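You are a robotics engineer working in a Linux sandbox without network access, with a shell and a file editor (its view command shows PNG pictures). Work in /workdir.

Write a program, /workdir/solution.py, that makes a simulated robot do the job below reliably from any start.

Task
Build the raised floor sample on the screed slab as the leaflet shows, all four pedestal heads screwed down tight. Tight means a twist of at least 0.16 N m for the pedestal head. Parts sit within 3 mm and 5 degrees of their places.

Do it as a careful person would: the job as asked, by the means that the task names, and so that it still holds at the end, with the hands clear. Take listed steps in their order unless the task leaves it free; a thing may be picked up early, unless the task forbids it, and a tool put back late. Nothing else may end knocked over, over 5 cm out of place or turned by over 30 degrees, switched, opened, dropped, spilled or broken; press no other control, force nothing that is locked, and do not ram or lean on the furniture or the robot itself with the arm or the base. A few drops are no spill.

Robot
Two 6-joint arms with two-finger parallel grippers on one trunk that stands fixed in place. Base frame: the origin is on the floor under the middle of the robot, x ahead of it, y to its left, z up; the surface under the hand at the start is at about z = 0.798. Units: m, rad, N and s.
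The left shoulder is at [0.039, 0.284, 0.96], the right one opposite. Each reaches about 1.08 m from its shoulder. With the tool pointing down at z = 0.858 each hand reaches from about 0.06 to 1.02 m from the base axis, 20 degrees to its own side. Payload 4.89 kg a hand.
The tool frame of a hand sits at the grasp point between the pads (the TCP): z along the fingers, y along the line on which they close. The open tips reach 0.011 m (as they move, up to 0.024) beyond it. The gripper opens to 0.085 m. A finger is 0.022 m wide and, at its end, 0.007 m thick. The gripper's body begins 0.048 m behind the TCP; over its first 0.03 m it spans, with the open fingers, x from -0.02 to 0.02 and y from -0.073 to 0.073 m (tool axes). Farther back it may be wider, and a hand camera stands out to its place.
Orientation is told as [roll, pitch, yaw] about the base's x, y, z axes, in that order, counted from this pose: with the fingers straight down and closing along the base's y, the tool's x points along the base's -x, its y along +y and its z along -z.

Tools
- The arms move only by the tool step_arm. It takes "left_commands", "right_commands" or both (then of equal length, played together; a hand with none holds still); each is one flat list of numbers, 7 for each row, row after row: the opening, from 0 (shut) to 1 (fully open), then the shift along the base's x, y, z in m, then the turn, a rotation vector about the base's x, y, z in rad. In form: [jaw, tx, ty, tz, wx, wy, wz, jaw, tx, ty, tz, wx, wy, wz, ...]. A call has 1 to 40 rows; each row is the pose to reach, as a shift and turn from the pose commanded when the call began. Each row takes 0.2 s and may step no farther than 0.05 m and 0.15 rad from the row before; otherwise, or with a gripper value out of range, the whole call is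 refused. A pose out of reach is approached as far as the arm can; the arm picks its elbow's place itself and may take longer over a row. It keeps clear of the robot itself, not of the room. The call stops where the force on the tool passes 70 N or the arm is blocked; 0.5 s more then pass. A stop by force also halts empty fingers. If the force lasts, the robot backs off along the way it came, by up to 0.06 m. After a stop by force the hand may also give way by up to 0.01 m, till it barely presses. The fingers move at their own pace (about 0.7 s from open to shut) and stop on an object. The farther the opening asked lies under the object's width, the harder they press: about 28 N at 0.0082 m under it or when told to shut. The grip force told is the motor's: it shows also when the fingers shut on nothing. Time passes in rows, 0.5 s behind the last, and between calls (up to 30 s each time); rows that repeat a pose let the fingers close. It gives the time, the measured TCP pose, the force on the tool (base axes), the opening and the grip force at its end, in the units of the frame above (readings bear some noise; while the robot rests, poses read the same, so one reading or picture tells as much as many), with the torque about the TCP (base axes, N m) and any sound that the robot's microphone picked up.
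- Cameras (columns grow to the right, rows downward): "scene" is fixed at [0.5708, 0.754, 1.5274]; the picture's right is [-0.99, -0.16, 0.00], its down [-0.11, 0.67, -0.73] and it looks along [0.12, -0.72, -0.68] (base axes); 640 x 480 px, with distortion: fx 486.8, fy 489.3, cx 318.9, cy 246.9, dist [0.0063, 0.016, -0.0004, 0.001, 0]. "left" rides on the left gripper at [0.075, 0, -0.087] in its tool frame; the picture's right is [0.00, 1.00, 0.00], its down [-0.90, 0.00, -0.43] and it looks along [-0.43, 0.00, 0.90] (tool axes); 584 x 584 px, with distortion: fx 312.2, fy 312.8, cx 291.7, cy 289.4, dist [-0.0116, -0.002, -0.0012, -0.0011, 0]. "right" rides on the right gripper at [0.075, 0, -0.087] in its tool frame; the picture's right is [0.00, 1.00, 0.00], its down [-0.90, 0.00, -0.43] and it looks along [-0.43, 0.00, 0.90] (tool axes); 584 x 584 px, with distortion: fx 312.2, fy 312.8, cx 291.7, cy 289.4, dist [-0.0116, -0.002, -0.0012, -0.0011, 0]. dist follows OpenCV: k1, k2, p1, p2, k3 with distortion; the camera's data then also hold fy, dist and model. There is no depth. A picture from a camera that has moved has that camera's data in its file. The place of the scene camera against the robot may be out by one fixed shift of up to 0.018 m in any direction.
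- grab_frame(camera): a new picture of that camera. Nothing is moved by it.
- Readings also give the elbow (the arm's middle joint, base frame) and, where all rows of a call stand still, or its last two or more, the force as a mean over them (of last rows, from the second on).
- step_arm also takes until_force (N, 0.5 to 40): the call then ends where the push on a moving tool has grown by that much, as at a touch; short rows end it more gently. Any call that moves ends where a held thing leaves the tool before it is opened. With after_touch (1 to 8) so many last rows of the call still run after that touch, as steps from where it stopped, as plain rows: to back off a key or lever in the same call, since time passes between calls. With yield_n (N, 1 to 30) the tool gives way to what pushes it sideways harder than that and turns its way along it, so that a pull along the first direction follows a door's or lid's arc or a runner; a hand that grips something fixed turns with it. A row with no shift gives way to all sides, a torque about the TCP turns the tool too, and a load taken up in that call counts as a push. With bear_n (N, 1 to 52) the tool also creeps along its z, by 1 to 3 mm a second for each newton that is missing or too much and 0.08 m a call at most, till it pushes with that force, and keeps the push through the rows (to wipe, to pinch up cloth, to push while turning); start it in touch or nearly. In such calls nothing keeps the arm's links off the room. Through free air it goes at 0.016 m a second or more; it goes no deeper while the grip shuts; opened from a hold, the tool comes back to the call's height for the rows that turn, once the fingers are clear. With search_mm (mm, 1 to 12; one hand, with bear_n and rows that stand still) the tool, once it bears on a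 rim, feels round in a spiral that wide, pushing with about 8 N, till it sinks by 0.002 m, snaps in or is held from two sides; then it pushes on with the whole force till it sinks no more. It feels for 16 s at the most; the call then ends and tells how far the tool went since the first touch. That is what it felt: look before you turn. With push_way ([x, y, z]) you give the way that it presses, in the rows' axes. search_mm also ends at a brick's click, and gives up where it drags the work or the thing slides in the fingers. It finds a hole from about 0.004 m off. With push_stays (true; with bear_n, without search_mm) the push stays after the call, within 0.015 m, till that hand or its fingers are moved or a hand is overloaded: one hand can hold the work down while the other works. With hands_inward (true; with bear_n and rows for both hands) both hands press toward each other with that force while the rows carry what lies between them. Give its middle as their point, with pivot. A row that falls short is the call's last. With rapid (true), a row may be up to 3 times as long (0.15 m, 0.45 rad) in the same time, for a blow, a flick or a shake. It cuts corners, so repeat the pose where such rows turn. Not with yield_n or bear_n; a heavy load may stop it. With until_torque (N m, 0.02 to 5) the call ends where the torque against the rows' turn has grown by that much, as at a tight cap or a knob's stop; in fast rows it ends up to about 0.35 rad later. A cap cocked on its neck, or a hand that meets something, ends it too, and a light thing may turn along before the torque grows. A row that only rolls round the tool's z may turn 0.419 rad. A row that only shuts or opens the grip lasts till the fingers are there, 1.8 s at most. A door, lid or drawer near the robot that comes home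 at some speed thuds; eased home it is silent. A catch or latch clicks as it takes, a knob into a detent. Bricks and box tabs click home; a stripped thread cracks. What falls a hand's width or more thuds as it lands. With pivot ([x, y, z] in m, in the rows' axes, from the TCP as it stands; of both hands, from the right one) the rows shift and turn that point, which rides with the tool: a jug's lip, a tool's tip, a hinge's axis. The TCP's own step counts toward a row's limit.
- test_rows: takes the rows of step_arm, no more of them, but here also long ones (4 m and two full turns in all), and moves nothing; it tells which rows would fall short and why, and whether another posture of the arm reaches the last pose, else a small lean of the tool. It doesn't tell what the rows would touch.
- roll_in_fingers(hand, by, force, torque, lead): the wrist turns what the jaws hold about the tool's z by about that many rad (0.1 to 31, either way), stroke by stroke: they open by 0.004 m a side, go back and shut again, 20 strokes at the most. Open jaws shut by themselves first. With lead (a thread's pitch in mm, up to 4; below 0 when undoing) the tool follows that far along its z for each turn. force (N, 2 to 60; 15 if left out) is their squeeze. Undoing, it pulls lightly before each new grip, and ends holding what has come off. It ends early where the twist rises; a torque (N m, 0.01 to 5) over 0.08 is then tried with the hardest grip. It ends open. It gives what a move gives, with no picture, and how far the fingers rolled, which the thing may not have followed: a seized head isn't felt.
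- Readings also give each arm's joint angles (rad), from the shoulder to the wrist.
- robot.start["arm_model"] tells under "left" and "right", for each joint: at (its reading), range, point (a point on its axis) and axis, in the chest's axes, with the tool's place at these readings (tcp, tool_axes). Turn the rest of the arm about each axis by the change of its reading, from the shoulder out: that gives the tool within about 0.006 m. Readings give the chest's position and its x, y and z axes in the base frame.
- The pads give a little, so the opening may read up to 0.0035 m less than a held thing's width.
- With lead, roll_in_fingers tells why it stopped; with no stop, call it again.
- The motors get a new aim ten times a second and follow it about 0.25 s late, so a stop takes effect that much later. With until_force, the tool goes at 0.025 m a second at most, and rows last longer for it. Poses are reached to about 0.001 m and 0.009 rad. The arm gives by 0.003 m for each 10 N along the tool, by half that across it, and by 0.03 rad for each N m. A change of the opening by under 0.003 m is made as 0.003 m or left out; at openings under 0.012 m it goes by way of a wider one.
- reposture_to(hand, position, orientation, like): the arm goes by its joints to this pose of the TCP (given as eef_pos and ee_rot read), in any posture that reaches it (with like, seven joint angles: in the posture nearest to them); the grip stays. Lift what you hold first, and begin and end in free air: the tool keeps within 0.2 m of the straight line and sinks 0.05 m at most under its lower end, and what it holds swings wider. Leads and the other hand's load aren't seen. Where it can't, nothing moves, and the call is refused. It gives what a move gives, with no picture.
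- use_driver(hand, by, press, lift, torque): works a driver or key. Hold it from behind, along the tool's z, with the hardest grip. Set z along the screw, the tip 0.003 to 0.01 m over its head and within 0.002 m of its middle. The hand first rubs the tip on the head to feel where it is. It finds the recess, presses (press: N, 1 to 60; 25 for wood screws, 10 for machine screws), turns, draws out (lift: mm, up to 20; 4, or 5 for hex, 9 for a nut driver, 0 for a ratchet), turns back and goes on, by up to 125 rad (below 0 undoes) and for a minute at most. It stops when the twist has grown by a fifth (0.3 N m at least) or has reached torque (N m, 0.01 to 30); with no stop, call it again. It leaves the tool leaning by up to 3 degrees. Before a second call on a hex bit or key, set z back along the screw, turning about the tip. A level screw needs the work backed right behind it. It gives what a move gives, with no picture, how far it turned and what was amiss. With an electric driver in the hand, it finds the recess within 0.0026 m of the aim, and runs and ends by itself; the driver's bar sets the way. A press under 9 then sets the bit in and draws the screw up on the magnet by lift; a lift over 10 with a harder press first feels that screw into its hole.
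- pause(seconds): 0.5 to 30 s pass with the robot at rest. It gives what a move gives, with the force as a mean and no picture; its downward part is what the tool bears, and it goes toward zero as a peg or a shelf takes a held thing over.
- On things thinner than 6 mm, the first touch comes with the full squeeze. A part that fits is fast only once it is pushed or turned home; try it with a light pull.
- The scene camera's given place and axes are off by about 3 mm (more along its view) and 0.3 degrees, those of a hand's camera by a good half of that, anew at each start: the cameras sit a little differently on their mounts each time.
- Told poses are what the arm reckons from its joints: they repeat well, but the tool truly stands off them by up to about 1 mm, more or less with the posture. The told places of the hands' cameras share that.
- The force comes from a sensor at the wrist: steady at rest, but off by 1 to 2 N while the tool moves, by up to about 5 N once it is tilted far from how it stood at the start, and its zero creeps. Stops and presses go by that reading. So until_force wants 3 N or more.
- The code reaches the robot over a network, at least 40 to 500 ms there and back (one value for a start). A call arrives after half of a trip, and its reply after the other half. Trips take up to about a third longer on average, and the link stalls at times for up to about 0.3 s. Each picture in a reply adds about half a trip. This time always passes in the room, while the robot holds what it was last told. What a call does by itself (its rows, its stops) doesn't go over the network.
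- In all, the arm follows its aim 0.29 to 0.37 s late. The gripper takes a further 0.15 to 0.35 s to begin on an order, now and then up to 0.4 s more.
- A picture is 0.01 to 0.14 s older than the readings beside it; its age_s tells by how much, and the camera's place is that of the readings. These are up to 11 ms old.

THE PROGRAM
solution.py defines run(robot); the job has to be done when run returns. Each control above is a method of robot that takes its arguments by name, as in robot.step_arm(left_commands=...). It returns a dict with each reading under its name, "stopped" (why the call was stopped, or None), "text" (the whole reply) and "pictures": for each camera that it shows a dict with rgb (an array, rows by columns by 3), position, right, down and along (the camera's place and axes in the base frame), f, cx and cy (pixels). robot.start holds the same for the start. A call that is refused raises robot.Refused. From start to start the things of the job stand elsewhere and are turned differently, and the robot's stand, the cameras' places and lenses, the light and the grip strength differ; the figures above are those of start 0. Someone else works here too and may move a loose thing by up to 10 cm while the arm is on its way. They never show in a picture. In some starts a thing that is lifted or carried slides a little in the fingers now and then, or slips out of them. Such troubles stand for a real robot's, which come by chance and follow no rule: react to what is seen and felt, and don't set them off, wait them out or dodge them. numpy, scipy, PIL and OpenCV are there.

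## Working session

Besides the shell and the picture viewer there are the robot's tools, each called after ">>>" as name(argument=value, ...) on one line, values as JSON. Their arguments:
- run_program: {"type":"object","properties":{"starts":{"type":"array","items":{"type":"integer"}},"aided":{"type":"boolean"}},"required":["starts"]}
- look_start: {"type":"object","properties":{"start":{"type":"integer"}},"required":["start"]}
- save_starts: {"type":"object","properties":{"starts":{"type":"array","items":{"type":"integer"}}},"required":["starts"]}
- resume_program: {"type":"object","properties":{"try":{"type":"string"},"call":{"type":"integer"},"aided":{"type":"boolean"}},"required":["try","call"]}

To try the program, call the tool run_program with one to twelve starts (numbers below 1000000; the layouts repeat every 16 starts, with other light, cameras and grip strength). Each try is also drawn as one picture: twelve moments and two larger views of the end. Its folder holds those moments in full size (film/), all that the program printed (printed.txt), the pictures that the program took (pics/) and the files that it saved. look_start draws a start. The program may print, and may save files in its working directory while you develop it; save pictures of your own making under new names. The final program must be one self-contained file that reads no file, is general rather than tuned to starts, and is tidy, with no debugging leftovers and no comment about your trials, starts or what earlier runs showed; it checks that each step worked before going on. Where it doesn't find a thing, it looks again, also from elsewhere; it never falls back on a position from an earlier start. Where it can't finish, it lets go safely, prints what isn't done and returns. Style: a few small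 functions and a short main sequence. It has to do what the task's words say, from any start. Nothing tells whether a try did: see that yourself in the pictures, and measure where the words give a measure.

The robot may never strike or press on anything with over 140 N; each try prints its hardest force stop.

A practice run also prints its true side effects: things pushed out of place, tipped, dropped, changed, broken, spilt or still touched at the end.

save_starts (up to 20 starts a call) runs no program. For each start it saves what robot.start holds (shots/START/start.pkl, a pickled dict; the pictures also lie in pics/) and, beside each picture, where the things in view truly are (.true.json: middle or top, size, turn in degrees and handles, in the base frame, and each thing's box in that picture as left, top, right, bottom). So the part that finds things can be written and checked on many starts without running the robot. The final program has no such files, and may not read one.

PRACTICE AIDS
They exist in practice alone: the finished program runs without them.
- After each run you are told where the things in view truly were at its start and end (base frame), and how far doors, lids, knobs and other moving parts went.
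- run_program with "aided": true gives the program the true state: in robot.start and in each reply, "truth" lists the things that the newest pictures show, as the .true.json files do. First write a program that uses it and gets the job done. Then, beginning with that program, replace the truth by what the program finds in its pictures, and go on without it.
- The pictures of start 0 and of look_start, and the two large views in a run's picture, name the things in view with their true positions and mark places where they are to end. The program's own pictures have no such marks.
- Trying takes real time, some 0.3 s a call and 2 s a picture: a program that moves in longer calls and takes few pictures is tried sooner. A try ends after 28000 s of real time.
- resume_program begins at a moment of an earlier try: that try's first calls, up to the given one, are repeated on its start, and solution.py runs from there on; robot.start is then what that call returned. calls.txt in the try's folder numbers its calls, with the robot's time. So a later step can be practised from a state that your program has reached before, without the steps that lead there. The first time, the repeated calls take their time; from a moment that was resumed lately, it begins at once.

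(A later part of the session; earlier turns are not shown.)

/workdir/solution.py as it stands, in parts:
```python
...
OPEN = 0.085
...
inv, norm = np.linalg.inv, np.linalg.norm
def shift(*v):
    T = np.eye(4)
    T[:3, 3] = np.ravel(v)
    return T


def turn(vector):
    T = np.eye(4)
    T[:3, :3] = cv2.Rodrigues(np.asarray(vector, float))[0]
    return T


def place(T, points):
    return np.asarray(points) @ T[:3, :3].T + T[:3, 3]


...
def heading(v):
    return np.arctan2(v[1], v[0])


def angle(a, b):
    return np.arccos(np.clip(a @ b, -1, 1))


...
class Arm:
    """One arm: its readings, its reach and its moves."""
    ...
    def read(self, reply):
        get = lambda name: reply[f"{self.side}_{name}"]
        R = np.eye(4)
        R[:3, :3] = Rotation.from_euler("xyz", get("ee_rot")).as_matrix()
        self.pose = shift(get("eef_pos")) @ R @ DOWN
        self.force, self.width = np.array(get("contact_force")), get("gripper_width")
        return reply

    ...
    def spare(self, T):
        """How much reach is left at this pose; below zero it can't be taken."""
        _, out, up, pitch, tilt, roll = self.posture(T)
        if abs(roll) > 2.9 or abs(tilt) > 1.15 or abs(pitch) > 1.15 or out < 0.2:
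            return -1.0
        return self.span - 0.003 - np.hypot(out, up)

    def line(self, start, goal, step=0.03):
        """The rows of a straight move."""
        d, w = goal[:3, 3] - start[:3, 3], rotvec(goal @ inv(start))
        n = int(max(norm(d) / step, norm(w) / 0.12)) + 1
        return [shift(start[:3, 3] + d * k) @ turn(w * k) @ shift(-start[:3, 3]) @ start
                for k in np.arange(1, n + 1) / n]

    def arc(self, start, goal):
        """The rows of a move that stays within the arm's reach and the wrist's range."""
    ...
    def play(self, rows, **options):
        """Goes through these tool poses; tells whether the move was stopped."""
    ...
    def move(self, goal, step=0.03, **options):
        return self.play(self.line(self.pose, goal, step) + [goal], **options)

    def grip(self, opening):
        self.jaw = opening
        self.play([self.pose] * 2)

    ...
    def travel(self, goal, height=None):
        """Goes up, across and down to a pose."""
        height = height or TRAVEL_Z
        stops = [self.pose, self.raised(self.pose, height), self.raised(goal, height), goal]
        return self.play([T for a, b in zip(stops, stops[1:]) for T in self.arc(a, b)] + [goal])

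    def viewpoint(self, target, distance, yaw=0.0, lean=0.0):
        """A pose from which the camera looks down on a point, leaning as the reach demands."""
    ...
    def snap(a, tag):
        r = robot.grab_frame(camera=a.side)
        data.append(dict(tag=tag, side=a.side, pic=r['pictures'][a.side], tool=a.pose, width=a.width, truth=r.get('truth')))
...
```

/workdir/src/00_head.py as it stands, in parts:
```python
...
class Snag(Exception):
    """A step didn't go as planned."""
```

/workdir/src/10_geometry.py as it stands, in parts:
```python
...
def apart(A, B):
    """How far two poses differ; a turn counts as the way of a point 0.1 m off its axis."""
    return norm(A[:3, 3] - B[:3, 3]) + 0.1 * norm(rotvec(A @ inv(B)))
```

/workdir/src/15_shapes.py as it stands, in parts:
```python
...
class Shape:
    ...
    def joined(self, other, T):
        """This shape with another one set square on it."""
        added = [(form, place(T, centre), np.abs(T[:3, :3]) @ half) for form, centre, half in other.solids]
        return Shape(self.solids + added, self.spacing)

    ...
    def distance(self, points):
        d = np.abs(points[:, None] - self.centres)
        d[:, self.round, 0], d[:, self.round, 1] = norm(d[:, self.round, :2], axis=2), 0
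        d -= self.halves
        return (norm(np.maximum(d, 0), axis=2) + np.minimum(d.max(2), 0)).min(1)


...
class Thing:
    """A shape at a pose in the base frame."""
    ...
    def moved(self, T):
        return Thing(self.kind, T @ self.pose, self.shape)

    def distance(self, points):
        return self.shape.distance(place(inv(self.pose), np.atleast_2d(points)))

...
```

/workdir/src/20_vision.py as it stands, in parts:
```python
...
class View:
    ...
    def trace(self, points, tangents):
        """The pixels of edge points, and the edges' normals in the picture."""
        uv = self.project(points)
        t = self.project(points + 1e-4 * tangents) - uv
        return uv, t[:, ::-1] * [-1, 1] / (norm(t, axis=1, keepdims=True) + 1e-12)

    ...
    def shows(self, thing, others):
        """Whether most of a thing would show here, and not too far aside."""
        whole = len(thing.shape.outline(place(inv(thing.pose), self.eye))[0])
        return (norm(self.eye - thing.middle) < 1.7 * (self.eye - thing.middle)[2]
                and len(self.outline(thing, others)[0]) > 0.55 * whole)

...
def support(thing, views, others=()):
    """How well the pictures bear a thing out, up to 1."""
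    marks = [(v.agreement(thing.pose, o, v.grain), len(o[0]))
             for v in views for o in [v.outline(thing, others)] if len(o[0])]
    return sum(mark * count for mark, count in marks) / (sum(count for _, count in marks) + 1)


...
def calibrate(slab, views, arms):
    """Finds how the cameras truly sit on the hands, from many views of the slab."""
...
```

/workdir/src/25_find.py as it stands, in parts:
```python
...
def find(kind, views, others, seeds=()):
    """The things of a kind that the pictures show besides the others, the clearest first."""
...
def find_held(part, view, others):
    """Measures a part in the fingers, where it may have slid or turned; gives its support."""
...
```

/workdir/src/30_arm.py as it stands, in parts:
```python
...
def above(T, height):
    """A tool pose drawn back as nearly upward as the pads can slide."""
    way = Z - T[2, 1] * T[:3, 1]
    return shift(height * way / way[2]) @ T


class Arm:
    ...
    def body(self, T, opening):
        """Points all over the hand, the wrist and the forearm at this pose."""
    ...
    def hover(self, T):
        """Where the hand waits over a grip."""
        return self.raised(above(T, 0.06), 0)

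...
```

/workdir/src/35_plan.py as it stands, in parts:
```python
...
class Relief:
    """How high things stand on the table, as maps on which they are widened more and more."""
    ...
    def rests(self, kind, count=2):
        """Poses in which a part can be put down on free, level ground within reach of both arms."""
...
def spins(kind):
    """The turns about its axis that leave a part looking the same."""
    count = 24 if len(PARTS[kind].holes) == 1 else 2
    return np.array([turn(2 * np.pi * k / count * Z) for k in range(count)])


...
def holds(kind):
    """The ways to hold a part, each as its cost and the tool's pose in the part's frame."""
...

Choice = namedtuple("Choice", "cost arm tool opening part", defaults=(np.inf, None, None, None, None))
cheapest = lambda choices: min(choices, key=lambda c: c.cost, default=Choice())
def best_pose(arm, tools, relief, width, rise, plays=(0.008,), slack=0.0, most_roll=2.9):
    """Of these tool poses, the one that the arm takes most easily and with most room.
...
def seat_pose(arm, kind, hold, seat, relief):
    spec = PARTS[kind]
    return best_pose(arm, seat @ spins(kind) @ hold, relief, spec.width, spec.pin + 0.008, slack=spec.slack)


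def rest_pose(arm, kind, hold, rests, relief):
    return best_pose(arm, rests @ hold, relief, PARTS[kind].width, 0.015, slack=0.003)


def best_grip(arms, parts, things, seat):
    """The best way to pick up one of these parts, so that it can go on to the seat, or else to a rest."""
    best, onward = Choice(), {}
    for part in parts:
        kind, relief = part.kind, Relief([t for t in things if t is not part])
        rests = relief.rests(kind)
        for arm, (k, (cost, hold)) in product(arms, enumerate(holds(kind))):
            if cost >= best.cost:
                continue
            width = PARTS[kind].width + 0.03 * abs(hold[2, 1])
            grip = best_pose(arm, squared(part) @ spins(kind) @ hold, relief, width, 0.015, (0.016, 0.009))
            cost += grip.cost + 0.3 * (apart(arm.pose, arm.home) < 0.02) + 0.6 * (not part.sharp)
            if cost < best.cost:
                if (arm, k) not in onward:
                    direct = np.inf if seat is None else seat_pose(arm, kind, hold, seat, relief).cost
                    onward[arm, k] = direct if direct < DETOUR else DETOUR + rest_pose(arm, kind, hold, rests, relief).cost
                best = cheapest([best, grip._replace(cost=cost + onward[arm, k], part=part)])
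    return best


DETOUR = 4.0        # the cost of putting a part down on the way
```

```bash
cd /workdir && python - <<'EOF'
p='/workdir/src/35_plan.py';s=open(p).read()
s=s.replace('"cost arm tool opening part", defaults=(np.inf, None, None, None, None))','"cost arm tool opening part hold", defaults=(np.inf,) + (None,) * 5)')
s=s.replace("onward[arm, k], part=part)","onward[arm, k], part=part, hold=hold)")
s=s.replace("0.6 * (not part.sharp)","0.6 * (part.sharp is not arm)")
s=s.replace('''def best_grip(arms, parts, things, seat):''','''def best_grip(arms, parts, things, seat):''')
open(p,'w').write(s)
EOF
cat > src/40_site.py <<'EOF'
# ---------------------------------------------------------------- the job

class Site:
    """The robot, and what it knows of the things on the table."""

    def __init__(self, robot):
        self.arms = [Arm(robot, side) for side in ("left", "right")]
        self.robot, self.arm = robot, self.arms[0]
        self.work, self.fixed = None, []    # the slab with all that is built on it; the mat and the surrounds
        self.loose, self.held = [], None
        self.hold = np.eye(4)               # the tool's pose in the frame of the held part
        self.lost = []                      # where parts were that are no longer there
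        self.left_over = Counter(kind for kind, _ in STEPS)

    @property
    def things(self):
        return [self.work] * bool(self.work) + self.fixed + self.loose

    # moving

    def go(self, arm, goal):
        """Takes an arm to a pose, over everything on the table; the other arm gets out of the way first."""
        for other in self.arms:
            if other is not arm and goal is not arm.home and apart(other.pose, other.home) > 0.02:
                self.go(other, other.home)
        self.arm, relief = arm, Relief(self.things)
        floor = TABLE_Z + (0.055 if self.work else 0.16)
        load = place(inv(self.hold), self.held.shape.skin) if self.held else np.zeros((0, 3))

        def clear(T):
            points = np.vstack([arm.body(T, max(arm.width, arm.jaw)), place(T, load)])
            return (points[:, 2] > np.maximum(relief.height(points, -1), floor) + 0.008).all()

        try:
            arm.travel(goal, clear)
        except Snag:
            arm.misses.append(goal)
            raise

    def rise(self):
        self.arm.play(self.arm.arc(self.arm.pose, self.arm.hover(self.arm.pose), 0.5))

    def let_go(self):
        arm = self.arm
        arm.grip(min(max(arm.width, PARTS[self.held.kind].width) + 0.008, OPEN))
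        part, self.held = Thing(self.held.kind, arm.pose @ inv(self.hold)), None
        self.rise()
        return part

    # looking

    def survey(self, round_=0):
        """Looks over the whole table with both hands, and lists what lies there."""
        views = []
        for arm in self.arms:
            arm.jaw = OPEN
            for x, y in ((0.48, 0.14), (0.48, 0.42), (0.68, 0.42), (0.88, 0.42), (0.88, 0.14), (0.68, 0.14)):
                target = np.array([x - 0.05 * (round_ % 3), (y - 0.09 * (round_ % 2)) * np.sign(arm.base[1]), TABLE_Z])
                self.go(arm, arm.viewpoint(target, 0.35, 0.7 * (round_ % 3) - heading(target - arm.base)))
                views.append(arm.snap())
        if not self.work or fit(self.work, views, trust=LEVEL) < 0.3:
            self.find_slab(views)
        self.loose, self.lost = [], []
        for kind in PARTS:
            self.loose += find(kind, views, self.things)[:self.left_over[kind]]

    def find_slab(self, views):
        slabs = find("slab", views, [])
        if not slabs:
            raise Snag("the slab isn't to be seen")
        pose = slabs[0].pose
        pose = shift(*pose[:2, 3], TABLE_Z + MAT_THICKNESS) @ turn(heading(pose[:3, 0]) * Z)
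        if self.work:
            self.work.pose = pose
            return
        slab, close = Thing("slab", pose), []
        for arm in self.arms[::-1]:
            for yaw, lean in ((0, 0.6), (0, 0), (1.6, 0), (2.7, 0), (-1.6, 0.1)):
                self.go(arm, arm.viewpoint(slab.middle, 0.25, yaw, lean))
                close.append(arm.snap())
        calibrate(slab, views + close, self.arms)
        mat = Thing("mat", slab.pose @ shift(0.04, 0, 0))
        fit(mat, views, [slab], (16, 10, 6, 4, 2), LEVEL)
        self.work, self.fixed = slab, [mat, Thing("ground", mat.pose), Thing("surrounds", mat.pose)]

    def look(self, arm):
        """Takes a picture, and lets what it shows replace what was known of the parts in view."""
        view = arm.snap()
        for part in self.loose:
            part.sharp = None
        for kind in PARTS:
            old = [p for p in self.loose if p.kind == kind and view.shows(p, self.things)]
            self.loose = [p for p in self.loose if p not in old]
            new = find(kind, [view], self.things, old) if self.left_over[kind] else []
            for part in new:
                part.sharp = arm if norm(part.middle - view.eye) < 0.25 and view.shows(part, self.things) else None
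            self.lost += [p.middle for p in old if len(new) < len(old) and not any(map(p.overlaps, new))]
            nearest_new = lambda p: min((norm(p.middle - n.middle) for n in new), default=0)
            unseen = sorted((p for p in self.loose if p.kind == kind), key=nearest_new, reverse=True)
            self.loose = [p for p in self.loose if p.kind != kind] + (new + unseen)[:self.left_over[kind]]
        return view

    def look_for_lost(self):
        """Looks from higher up where parts have gone missing."""
        for _ in range(3):
            if self.lost and len(self.loose) < self.left_over.total():
                spot = self.lost.pop()
                arm = min(self.arms, key=lambda a: norm(a.base - spot) - 0.15 * (a is self.arm))
                arm.jaw = OPEN
                self.go(arm, arm.viewpoint(spot, 0.33))
                self.look(arm)
        self.lost = []

    def measure_work(self, view, others):
        work = self.work.moved(np.eye(4))
        if fit(work, [view], self.loose + others, (6, 4, 3, 2, 2), LEVEL) < 0.2:
            return False
        self.work = work
        return True

    def measure_held(self):
        """Makes sure that the part is still in the fingers, and sees how it sits there."""
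        arm, part = self.arm, self.held
        view = arm.snap()
        part.pose = arm.pose @ inv(self.hold)
        if abs(arm.width - PARTS[part.kind].width) > 0.008:
            self.held, self.lost = None, self.lost + [part.middle * [1, 1, 0] + TABLE_Z * Z]
            raise Snag(f"the {part.kind} has slipped out")
        find_held(part, view, [self.work])
        self.hold = inv(part.pose) @ arm.pose
        return view

    def misfit(self, part, seat):
        """How far the part's holes are beside, and over, where they belong."""
        holes = np.outer(PARTS[part.kind].holes, X)
        found = place(inv(self.work.pose @ seat) @ part.pose, holes)
        off = found * np.sign(found[-1, 0] + 1e-9) ** (len(holes) > 1) * [1, 1, 0] + found * Z - holes
        tilted = angle(part.axis, Z) > 0.15
        return norm(off[:, :2], axis=1).max() + tilted, np.abs(off[:, 2]).max()

    # handling

    def choose(self, kind, seat):
        """The grip to take next: what lies on the work comes first, and a neighbour last."""
        mine = [p for p in self.loose if p.kind == kind]
        on_work = [p for p in self.loose if np.abs(place(inv(self.work.pose), p.middle)[:2]).max() < 0.11]
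        neighbours = sorted((p for p in self.loose if p.kind != kind and mine),
                            key=lambda p: min(p.distance(m.middle)[0] for m in mine))
        for parts in [[p] for p in on_work] + [mine] + [[p] for p in neighbours[:3]]:
            goal = self.work.pose @ seat if parts and parts[0].kind == kind else None
            choice = best_grip(self.arms, parts, self.things, goal)
            if choice.part:
                return choice
        return None

    def fetch(self, kind, seat):
        """Finds the next part, looks at it from close by and picks it up."""
        for round_ in range(1, 8):
            self.look_for_lost()
            choice = self.choose(kind, seat)
            if not choice:
                self.survey(round_)
            elif choice.part.sharp is choice.arm:
                break
            else:
                choice.arm.jaw = choice.opening
                self.go(choice.arm, choice.arm.hover(choice.tool))
                self.look(choice.arm)
        if not choice:
            raise Snag(f"no {kind} can be found and gripped")
        self.grasp(choice)
        self.loose.remove(choice.part)
        self.held, self.hold = choice.part, choice.hold
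        self.rise()
        self.measure_held()

    def grasp(self, choice):
        arm, tool = choice.arm, choice.tool
        arm.jaw, choice.part.sharp = choice.opening, None
        self.go(arm, arm.hover(tool))
        near = above(tool, 0.015)
        arm.play(arm.arc(arm.pose, near, 0.5) + arm.line(near, tool, 0.005) + [tool], until_force=5)
        if norm((arm.pose - tool)[:3, 3]) > 0.004:
            arm.misses.append(tool)
            raise Snag(f"the fingers met something over the {choice.part.kind}")
        arm.grip(0)
        if abs(arm.width - PARTS[choice.part.kind].width) > 0.005:
            arm.grip(choice.opening)
            raise Snag(f"the fingers missed the {choice.part.kind}")

    def set_aside(self):
        """Puts the held part down on free table."""
        arm, kind, relief = self.arm, self.held.kind, Relief(self.things)
        for _ in range(3):
            rest = rest_pose(arm, kind, self.hold, relief.rests(kind, 4), relief)
            if not rest.arm:
                raise Snag(f"there is no room to put the {kind} down")
            hold = self.hold
            self.go(arm, arm.hover(rest.tool))
            self.measure_held()
            if apart(hold, self.hold) < 0.008:
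                break
        arm.move(shift(-0.008 * Z) @ rest.tool @ inv(hold) @ self.hold, 0.005, until_force=4)
        self.loose.append(self.let_go())
        self.look(arm)

    def seat(self, seat):
        """Sets the held part on its pins and lets it go; gives it, or None if it can't go on as it is held."""
        arm, part, spec = self.arm, self.held, PARTS[self.held.kind]
        for _ in range(6):
            choice = seat_pose(arm, part.kind, self.hold, self.work.pose @ seat, Relief(self.things))
            if choice.cost > DETOUR:
                return None
            over = shift((spec.pin + 0.008) * Z) @ choice.tool
            if apart(arm.pose, over) > 0.012:
                self.go(arm, over)
                if not self.measure_work(self.measure_held(), [part]):
                    return None
                continue
            arm.move(over)
            arm.move(shift(-0.002 * Z) @ choice.tool, 0.004, until_force=5)
            if (arm.pose - choice.tool)[2, 3] > spec.slack:
                arm.play([arm.pose] * 8, bear_n=8, push_way=[0, 0, -1])
            self.measure_work(self.measure_held(), [part])
            beside, over = self.misfit(part, seat)
            if beside < 0.0025 and over < spec.slack + 0.0005:
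                return self.let_go()
            self.rise()
        return None

    def tighten(self, head, seat):
        """Grips a head that stands on its stud from above, and screws it down."""
        upright = next(hold for _, hold in holds("head") if hold[2, 2] < -0.999)
        for settled in (False, True):
            tools, relief = self.work.pose @ seat @ spins("head") @ upright, Relief(self.things)
            choice = cheapest(best_pose(arm, tools, relief, PARTS["head"].width, 0.015, (0.016,), most_roll=1.2)
                              for arm in ([self.arm] if settled else self.arms))
            if not choice.arm:
                raise Snag("no arm reaches the stud")
            if not settled:
                choice.arm.jaw = choice.opening
                self.go(choice.arm, choice.arm.hover(choice.tool))
                if not self.sits(head, seat, 0.004):
                    raise Snag("the head isn't on its stud")
        arm = choice.arm
        self.grasp(choice._replace(part=head))
        arm.play([arm.pose] * 6, bear_n=6)
        for _ in range(3):
            reply = arm.read(self.robot.roll_in_fingers(hand=arm.side, by=25, torque=TIGHT, lead=THREAD_PITCH))
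            if reply["stopped"]:
                break
        arm.jaw = arm.width
        self.rise()
        if "torque" not in str(reply["stopped"]):
            raise Snag("the head doesn't come tight")

    def sits(self, part, seat, tolerance=0.0025):
        """Whether a picture shows the part on its seat."""
        view = self.arm.snap()
        self.measure_work(view, [part])
        trials = []
        for height in (0, 0.005, 0.01):
            trial = Thing(part.kind, self.work.pose @ shift(height * Z) @ seat)
            trials.append((fit(trial, [view], self.things, trust=(0.003,) * 3 + (0.05,) * 3), trial))
        merit, best = max(trials, key=lambda t: t[0])
        part.pose = best.pose
        return merit > PARTS[part.kind].least - 0.1 and max(self.misfit(part, seat)) < tolerance

    def install(self, kind, seat):
        """Does one step of the leaflet; after a snag it goes on from how things then stand."""
        start = shift(THREAD_LENGTH * (kind == "head") * Z) @ seat
        for _ in range(12):
            try:
                part = next((p for p in self.loose if p.kind == kind and max(self.misfit(p, start)) < 0.004), None)
                if part:
                    self.loose.remove(part)
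                else:
                    if not self.held:
                        self.fetch(kind, start)
                    part = self.seat(start) if self.held.kind == kind else None
                if not part:
                    self.set_aside()
                    continue
                self.lost.append(part.middle)
                if kind == "head":
                    self.tighten(part, start)
                if not self.sits(part, seat):
                    raise Snag(f"the {kind} isn't on its seat")
                self.lost.pop()
                self.work.shape = self.work.shape.joined(part.shape, seat)
                self.left_over[kind] -= 1
                return
            except Snag as snag:
                print("trying again:", snag)
                self.rise()
                self.look_for_lost()
        raise Snag(f"the {kind} won't go on")

    def stand_back(self):
        if self.held:
            try:
                self.set_aside()
            except Snag as snag:
                print(snag)
        for arm in sorted(self.arms, key=lambda a: a is not self.arm):
            self.go(arm, arm.home)


def run(robot):
    site = Site(robot)
    try:
        site.survey()
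        for kind, seat in STEPS:
            site.install(kind, seat)
        print("The floor sample is built.")
    except Snag as snag:
        print(f"Stopped, since {snag}. Not fitted: {dict(+site.left_over)}")
    site.stand_back()
EOF
cat > dev/trace.py <<'EOF'


# ======== development tracing (not part of the final program)
import time as _time, traceback as _tb, pickle as _pk
_G = {'n': 0, 'truth': [], 'clock': 0}
_NAME = {'slab': 'slab', 'head': 'head', 'pad': 'pad', 'batten': 'batten', 'board': 'floorboard'}
_log = open('log.txt', 'w')
def _say(*a):
    print(f"[{_G['n']} t{_G['clock']:.0f}]", *a, file=_log, flush=True)
def _r(v, k=1000): return np.round(np.array(v) * k, 1).tolist()
def _err(t):
    T = [x for x in _G['truth'] if _NAME[t.kind] in x['name']]
    if not T: return ''
    x = min(T, key=lambda x: norm(t.middle - x['centre']))
    m = t.middle if t.kind != 'slab' else place(t.pose, .025 * Z)
    return f" err {_r(m - x['centre'])} tilt {np.degrees(angle(t.axis, Z)):.0f}/{x['tilt']}"
class _Robot:
    Refused = Exception
    def __init__(s, r): s.r, s.start = r, r.start
    def __getattr__(s, name):
        def call(**kw):
            out = getattr(s.r, name)(**kw); _G['n'] += 1; _G['clock'] = out.get('clock', _G['clock'])
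            if name == 'grab_frame': _G['truth'] = out.get('truth', [])
            else:
                side = kw.get('hand') or ('left' if 'left_commands' in kw else 'right')
                opts = {k: v for k, v in kw.items() if 'commands' not in k}
                extra = [l[:150] for l in out['text'].split('\n') if not l.startswith(('left_', 'right_', 'chest', 'clock', 'truth', 'stopped')) and 'joints allow' not in l]
                if opts or out['stopped'] or extra:
                    _say('  ', name, side, opts, _r(out[side + '_eef_pos']), 'F', out[side + '_contact_force'], 'w', out[side + '_gripper_width'], str(out['stopped'])[:90], extra)
            return out
        return call
def _wrap(cls, name, after):
    f = getattr(cls, name) if cls else globals()[name]
    def g(*a, **k):
        t0 = _time.process_time()
        try: out = f(*a, **k)
        except Snag as e:
            if not getattr(e, 'said', 0): _say('SNAG in', name, e); e.said = 1
            raise
        m = after(out, *a)
        if m: _say(name, m, f'({_time.process_time() - t0:.1f}s)')
        return out
    if cls: setattr(cls, name, g)
    else: globals()[name] = g
_D = lambda T: f"lean {np.degrees(angle(T[:3, 2], -Z)):.0f} slant {T[2, 1]:.2f}"
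_wrap(Site, 'survey', lambda o, s, *a: f"slab {_r(s.work.pose[:3, 3])} {dict(Counter(p.kind for p in s.loose))}")
_wrap(Site, 'look', lambda o, s, *a: f"{dict(Counter(p.kind for p in s.loose))} lost {len(s.lost)} sharp {[p.kind for p in s.loose if p.sharp]}")
_wrap(Site, 'choose', lambda c, s, *a: f"{c.part.kind} {c.arm.side} cost {c.cost:.1f} at {_r(c.part.middle)} tilt {np.degrees(angle(c.part.axis, Z)):.0f} {_D(c.tool)} open {c.opening:.3f} hold {_r(c.hold[:3, 3])} {_err(c.part) if c.part.sharp else ''}" if c else 'NONE')
_wrap(Site, 'grasp', lambda o, s, c: f"w {c.arm.width} off {_r((c.arm.pose - c.tool)[:3, 3])}")
_wrap(None, 'find_held', lambda m, p, v, o: f"{m:.2f} in tool {_r(place(inv(v.hand.pose), p.middle))} axis {np.round(v.hand.pose[:3, :3].T @ p.axis, 2)} w {v.arm.width}{_err(p)}")
_wrap(Site, 'measure_work', lambda o, s, v, ot: f"{o} {support(s.work, [v], s.loose + ot):.2f} {_r(s.work.pose[:3, 3])} yaw {np.degrees(heading(s.work.pose[:3, 0])):.2f}{_err(s.work)}")
_wrap(Site, 'misfit', lambda o, s, p, seat: f"{p.kind} {_r(o)}" if o[0] % 1 < .02 else '')
_wrap(Site, 'sits', lambda o, s, p, *a: f"{o}{_err(p)}")
_wrap(Site, 'seat', lambda o, s, *a: 'done' if o else 'NOT AS HELD')
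_wrap(Site, 'set_aside', lambda o, s: 'done')
_wrap(Site, 'tighten', lambda o, s, *a: 'done')
_wrap(Site, 'go', lambda o, s, a, g: f"{a.side} off {apart(a.pose, g) * 1000:.1f} spare {a.spare(g):.3f}" if apart(a.pose, g) > .003 else '')
_wrap(Site, 'install', lambda o, s, k, seat: f"======== {k} {dict(s.left_over)}")
_run = run
def run(robot):
    try: _run(_Robot(robot))
    except Exception:
        _say(_tb.format_exc()); raise
    finally: _say('END cpu', round(_time.process_time()))
EOF
cat > dev/build.sh <<'EOF'
cd /workdir; cat src/*.py > solution.py; if [ "$1" != final ]; then cat dev/trace.py >> solution.py; fi; python -m py_compile solution.py && wc -l solution.py; python -m pyflakes solution.py 2>/dev/null
EOF
bash dev/build.sh; grep -o "^def [a-z_]*\|^class [A-Za-z]*" solution.py | sort | uniq -d
```

```text
1285 solution.py
def run
```

```bash
cd /workdir && ls && wc -l src/*.py dev/*.py && cat src/00_head.py src/10_geometry.py src/15_shapes.py
```

```text
__pycache__
dev
my
pics
runs
shots
solution.py
src
start0
   27 src/00_head.py
   46 src/10_geometry.py
  193 src/15_shapes.py
  186 src/20_vision.py
  158 src/25_find.py
  148 src/30_arm.py
  145 src/35_plan.py
  318 src/40_site.py
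   42 dev/dims.py
   19 dev/e1.py
   62 dev/fit0.py
   78 dev/lib0.py
   21 dev/load.py
   11 dev/mont.py
   17 dev/plot_layouts.py
   13 dev/t1.py
   16 dev/t2.py
   19 dev/t3.py
   23 dev/t4.py
   25 dev/t5.py
   12 dev/t6.py
   32 dev/t7.py
   64 dev/trace.py
 1675 total
"""Builds the raised floor sample: heads, pads, battens, then floorboards.

Every part is known by its shape. The hand cameras find the parts and measure them by fitting
those shapes to the edges in their pictures, also while a part is held. A part that can't go
to its place as it lies is first put down again on free table, in a better pose.
"""
from collections import Counter, namedtuple
from functools import lru_cache
from itertools import combinations, product

import cv2
import numpy as np
from scipy.spatial.transform import Rotation

TABLE_Z = 0.798
MAT_THICKNESS = 0.009
OPEN = 0.085
CAMERA = np.array([0.075, 0.0, -0.087])     # in the tool frame
TIGHT = 0.25                                # N m, with a margin over the 0.16 asked for
THREAD_PITCH = 3.0                          # mm
THREAD_LENGTH = 0.009


class Snag(Exception):
    """A step didn't go as planned."""


# ---------------------------------------------------------------- geometry

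X, Y, Z = np.eye(3)
DOWN = np.diag([-1.0, 1.0, -1.0, 1.0])      # the tool with its fingers straight down
inv, norm = np.linalg.inv, np.linalg.norm


def shift(*v):
    T = np.eye(4)
    T[:3, 3] = np.ravel(v)
    return T


def turn(vector):
    T = np.eye(4)
    T[:3, :3] = cv2.Rodrigues(np.asarray(vector, float))[0]
    return T


def place(T, points):
    return np.asarray(points) @ T[:3, :3].T + T[:3, 3]


def rotvec(T):
    return Rotation.from_matrix(T[:3, :3]).as_rotvec()


def swing(a, b):
    """The least turn that takes the unit vector a to b."""
    axis = np.cross(a, b)
    return turn(axis / max(norm(axis), 1e-12) * np.arctan2(norm(axis), a @ b))


def heading(v):
    return np.arctan2(v[1], v[0])


def angle(a, b):
    return np.arccos(np.clip(a @ b, -1, 1))


def apart(A, B):
    """How far two poses differ; a turn counts as the way of a point 0.1 m off its axis."""
    return norm(A[:3, 3] - B[:3, 3]) + 0.1 * norm(rotvec(A @ inv(B)))


# ---------------------------------------------------------------- shapes

def box(x, y, z):
    """A block between these limits (mm); a single number stands for minus to plus."""
    lo, hi = np.array([(-v, v) if np.isscalar(v) else sorted(v) for v in (x, y, z)]).T / 1000
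    return "box", (lo + hi) / 2, (hi - lo) / 2


def rod(radius, z0, z1, x=0, y=0, form="rod"):
    """An upright cylinder (mm)."""
    return form, np.array([x, y, (z0 + z1) / 2]) / 1000, np.array([radius, radius, (z1 - z0) / 2]) / 1000


def hole(radius, z0, z1, x=0):
    return rod(radius, z0, z1, x, form="hole")


def edges(solid, spacing):
    """Points along the edges of a block or cylinder, and the edges' directions."""
    form, centre, half = solid
    if form == "box":
        for axis, a, b in product(range(3), (-1, 1), (-1, 1)):
            n = int(2 * half[axis] / spacing) + 1
            corner = np.c_[(np.arange(n) + 0.5) / n * 2 - 1, np.full(n, a), np.full(n, b)]
            yield centre + np.roll(corner, axis, 1) * half, np.tile(np.eye(3)[axis], (n, 1))
    else:
        a = np.linspace(0, 2 * np.pi, int(10 + 6 * half[0] / spacing), endpoint=False)
        for end in (-1, 1):
            yield centre + np.c_[np.cos(a), np.sin(a), 0 * a + end] * half, np.c_[-np.sin(a), np.cos(a), 0 * a]


def surface(solid, spacing):
    """Points all over a block or cylinder."""
    form, centre, half = solid
    grid = np.stack(np.meshgrid(*(np.linspace(-1, 1, int(2 * h / spacing) + 2) for h in half)), -1).reshape(-1, 3)
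    grid = grid[np.abs(grid).max(1) == 1]
    if form == "rod":
        grid[:, :2] *= (np.abs(grid[:, :2]).max(1) / (norm(grid[:, :2], axis=1) + 1e-9))[:, None]
    return centre + grid * half


class Shape:
    """A body of blocks and cylinders."""

    def __init__(self, solids, spacing):
        self.solids, self.spacing = solids, spacing
        full = [s for s in solids if s[0] != "hole"]
        self.round = np.array([s[0] == "rod" for s in full])
        self.centres, self.halves = (np.array([s[k] for s in full]) for k in (1, 2))
        lo, hi = (self.centres - self.halves).min(0), (self.centres + self.halves).max(0)
        self.middle, self.radius, self.height = (lo + hi) / 2, norm(hi - lo) / 2, hi[2]
        self.points, self.tangents = (np.vstack(v) for v in zip(*(e for s in solids for e in edges(s, spacing))))
        self.core = self.middle + (self.points - self.middle) * 0.6
        self.patches = [surface(s, spacing) for s in full]
        self.skin = np.vstack(self.patches)
        for _, centre, half in (s for s in solids if s[0] == "hole"):
            self.skin = self.skin[norm((self.skin - centre)[:, :2], axis=1) > half[0] + 0.002]

    def joined(self, other, T):
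        """This shape with another one set square on it."""
        added = [(form, place(T, centre), np.abs(T[:3, :3]) @ half) for form, centre, half in other.solids]
        return Shape(self.solids + added, self.spacing)

    def outline(self, eye):
        """Points and directions of the edges that show from there."""
        points, tangents = [self.points], [self.tangents]
        for centre, half in zip(self.centres[self.round], self.halves[self.round]):
            sight = eye - centre
            n = int(half[2] / 0.0015) + 1
            along = ((np.arange(n) + 0.5) / n * 2 - 1)[:, None] * Z
            for side in (-1, 1):
                a = heading(sight) + side * np.arccos(min(1, half[0] / (norm(sight[:2]) + 1e-9)))
                points.append(centre + (along + [np.cos(a), np.sin(a), 0]) * half)
                tangents.append(np.tile(Z, (n, 1)))
        points, tangents = np.vstack(points), np.vstack(tangents)
        shows = ~self.hides(points, eye, -0.0001)
        return points[shows], tangents[shows]

    def hides(self, points, eye, margin):
        """Which points lie behind the body, grown by a margin."""
        start, half = points[:, None] - self.centres, self.halves + margin
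        way = (eye - points)[:, None] + 1e-9
        a, b = (-half - start) / way, (half - start) / way
        enter, leave = np.minimum(a, b).max(2), np.maximum(a, b).min(2)
        s, w = start[..., :2], way[..., :2]
        ww, sw = (w * w).sum(2), (s * w).sum(2)
        root = np.sqrt(np.maximum(sw * sw - ww * ((s * s).sum(2) - half[:, 0] ** 2), 0))
        enter = np.where(self.round, np.maximum(enter, (-sw - root) / ww), enter)
        leave = np.where(self.round, np.minimum(leave, (-sw + root) / ww), leave)
        return (np.minimum(leave, 1) > np.maximum(enter, 0)).any(1)

    def distance(self, points):
        d = np.abs(points[:, None] - self.centres)
        d[:, self.round, 0], d[:, self.round, 1] = norm(d[:, self.round, :2], axis=2), 0
        d -= self.halves
        return (norm(np.maximum(d, 0), axis=2) + np.minimum(d.max(2), 0)).min(1)


STUDS = [(x, y) for x in (63, -63) for y in (75, -75)]      # mm from the slab's middle
PEGS = [84, 42, 0, -42, -84]                                # mm along a batten
SHAPES = {
    "slab": Shape([box(106, 112, (0, 20.5))]
                  + [rod(r, z0, z1, x, y) for x, y in STUDS
                     for r, z0, z1 in ((30, 20.5, 25), (15, 25, 37.5), (8.8, 37.5, 49.5))], 0.006),
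    "head": Shape([rod(15.3, 0, 13), rod(21.4, 13, 25.7), rod(3.9, 25.7, 53), hole(10, 0, 13)], 0.003),
    "pad": Shape([rod(19, 0, 12), hole(4.6, 0, 12)], 0.003),
    "batten": Shape([box(103, 13, (0, 24))] + [rod(3.9, 24, 38, x) for x in PEGS]
                    + [hole(4.6, 0, 24, x) for x in (-63, 63)], 0.005),
    "board": Shape([box(105, 19.5, (0, 15))] + [hole(4.6, 0, 15, x) for x in (-75, 75)], 0.005),
    "mat": Shape([box(190, 380, (-1000 * MAT_THICKNESS, 0))], 0.02),
    "ground": Shape([box(190, 380, (-100, 0)), box(900, 900, (-100, -1000 * MAT_THICKNESS))], 0.3),
    # what the hands keep off, from the mat's middle: the leaflet's easel, the tools and the table's ends
    "surrounds": Shape([box((220 + 20 * k, 700), 290, (-9, 25 + 40 * k)) for k in range(7)]
                       + [box((340, 700), 900, (-9, 100)), box((-700, -410), 900, (-9, 20)),
                          box(700, (-540, -900), (-9, 65)), box(700, (620, 900), (-9, 20))], 0.1),
}

# width: across the fingers; hub: the height at which it is held; bite: how far the finger tips pass the hub;
# pin: how far it slides on; slack: how far over its seat it may be let go; holes: along its x axis;
# least: the support in pictures that shows it is there
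Spec = namedtuple("Spec", "width hub bite pin slack holes least")
PARTS = {
    "batten": Spec(0.026, 0.016, 0.012, 0.016, 0.008, (-0.063, 0.063), 0.35),
    "board": Spec(0.039, 0.012, 0.0105, 0.015, 0.012, (-0.075, 0.075), 0.42),
    "pad": Spec(0.038, 0.006, 0.0045, 0.028, 0.015, (0,), 0.38),
    "head": Spec(0.044, 0.0195, 0.010, 0.003, 0.002, (0,), 0.25),
}

# the leaflet: each part and its seat on the slab, in order
STEPS = ([("head", shift(x / 1000, y / 1000, 0.038)) for x, y in STUDS]
         + [("pad", shift(x / 1000, y / 1000, 0.064)) for x, y in STUDS]
         + [("batten", shift(0, y, 0.076)) for y in (0.075, -0.075)]
         + [("board", shift(x / 1000, 0, 0.1) @ turn(np.pi / 2 * Z)) for x in PEGS])


def tip_reach(opening):
    """How far the finger tips stand beyond the TCP."""
    return np.sqrt(0.0575 ** 2 - (opening / 2 - 0.0055) ** 2) - 0.033


@lru_cache(None)
def gripper(opening_mm):
    """The gripper in its tool frame."""
    y, tip = opening_mm / 2, 1000 * tip_reach(opening_mm / 1000)
    finger = [(11, (y, y + 7.5), (tip - 14, tip)),
              (11, (y, y + 14), (tip - 38, tip - 14)),
              (14, (y + 2, y + 22), (tip - 50, tip - 32)),
              (20, (y - 3, y + 31), (tip - 62, tip - 44)),
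              (20, (min(y - 3, 14), max(y + 31, 68)), (-105, tip - 62))]
    return Shape([box(x, (s * y0, s * y1), z) for x, (y0, y1), z in finger for s in (-1, 1)]
                 + [box(20, 30, (-105, -48)), rod(42, -190, -72)], 0.007)


# the camera on its strut and the block across from it, with some room to spare
FITTINGS = Shape([box((35, 103), 20, (-128, -76)), box((-63, -35), 22, (-124, -70))], 0.007)


class Thing:
    """A shape at a pose in the base frame."""

    def __init__(self, kind, pose, shape=None):
        self.kind, self.pose, self.shape = kind, pose, shape or SHAPES[kind]
        self.sharp = None       # the arm that has just measured it from close by

    @property
    def middle(self):
        return place(self.pose, self.shape.middle)

    @property
    def axis(self):
        return self.pose[:3, 2]

    @property
    def skin(self):
        return place(self.pose, self.shape.skin)

    def moved(self, T):
        return Thing(self.kind, T @ self.pose, self.shape)

    def distance(self, points):
        return self.shape.distance(place(inv(self.pose), np.atleast_2d(points)))

    def hides(self, points, eye, margin=0.0015):
        T = inv(self.pose)
        return self.shape.hides(place(T, points), place(T, eye), margin)

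    def nears(self, other):
        return other is not self and other.distance(self.middle)[0] < self.shape.radius + 0.005

    def overlaps(self, other):
        return self.nears(other) and (other.distance(place(self.pose, self.shape.core)) < -0.002).mean() > 0.08
```

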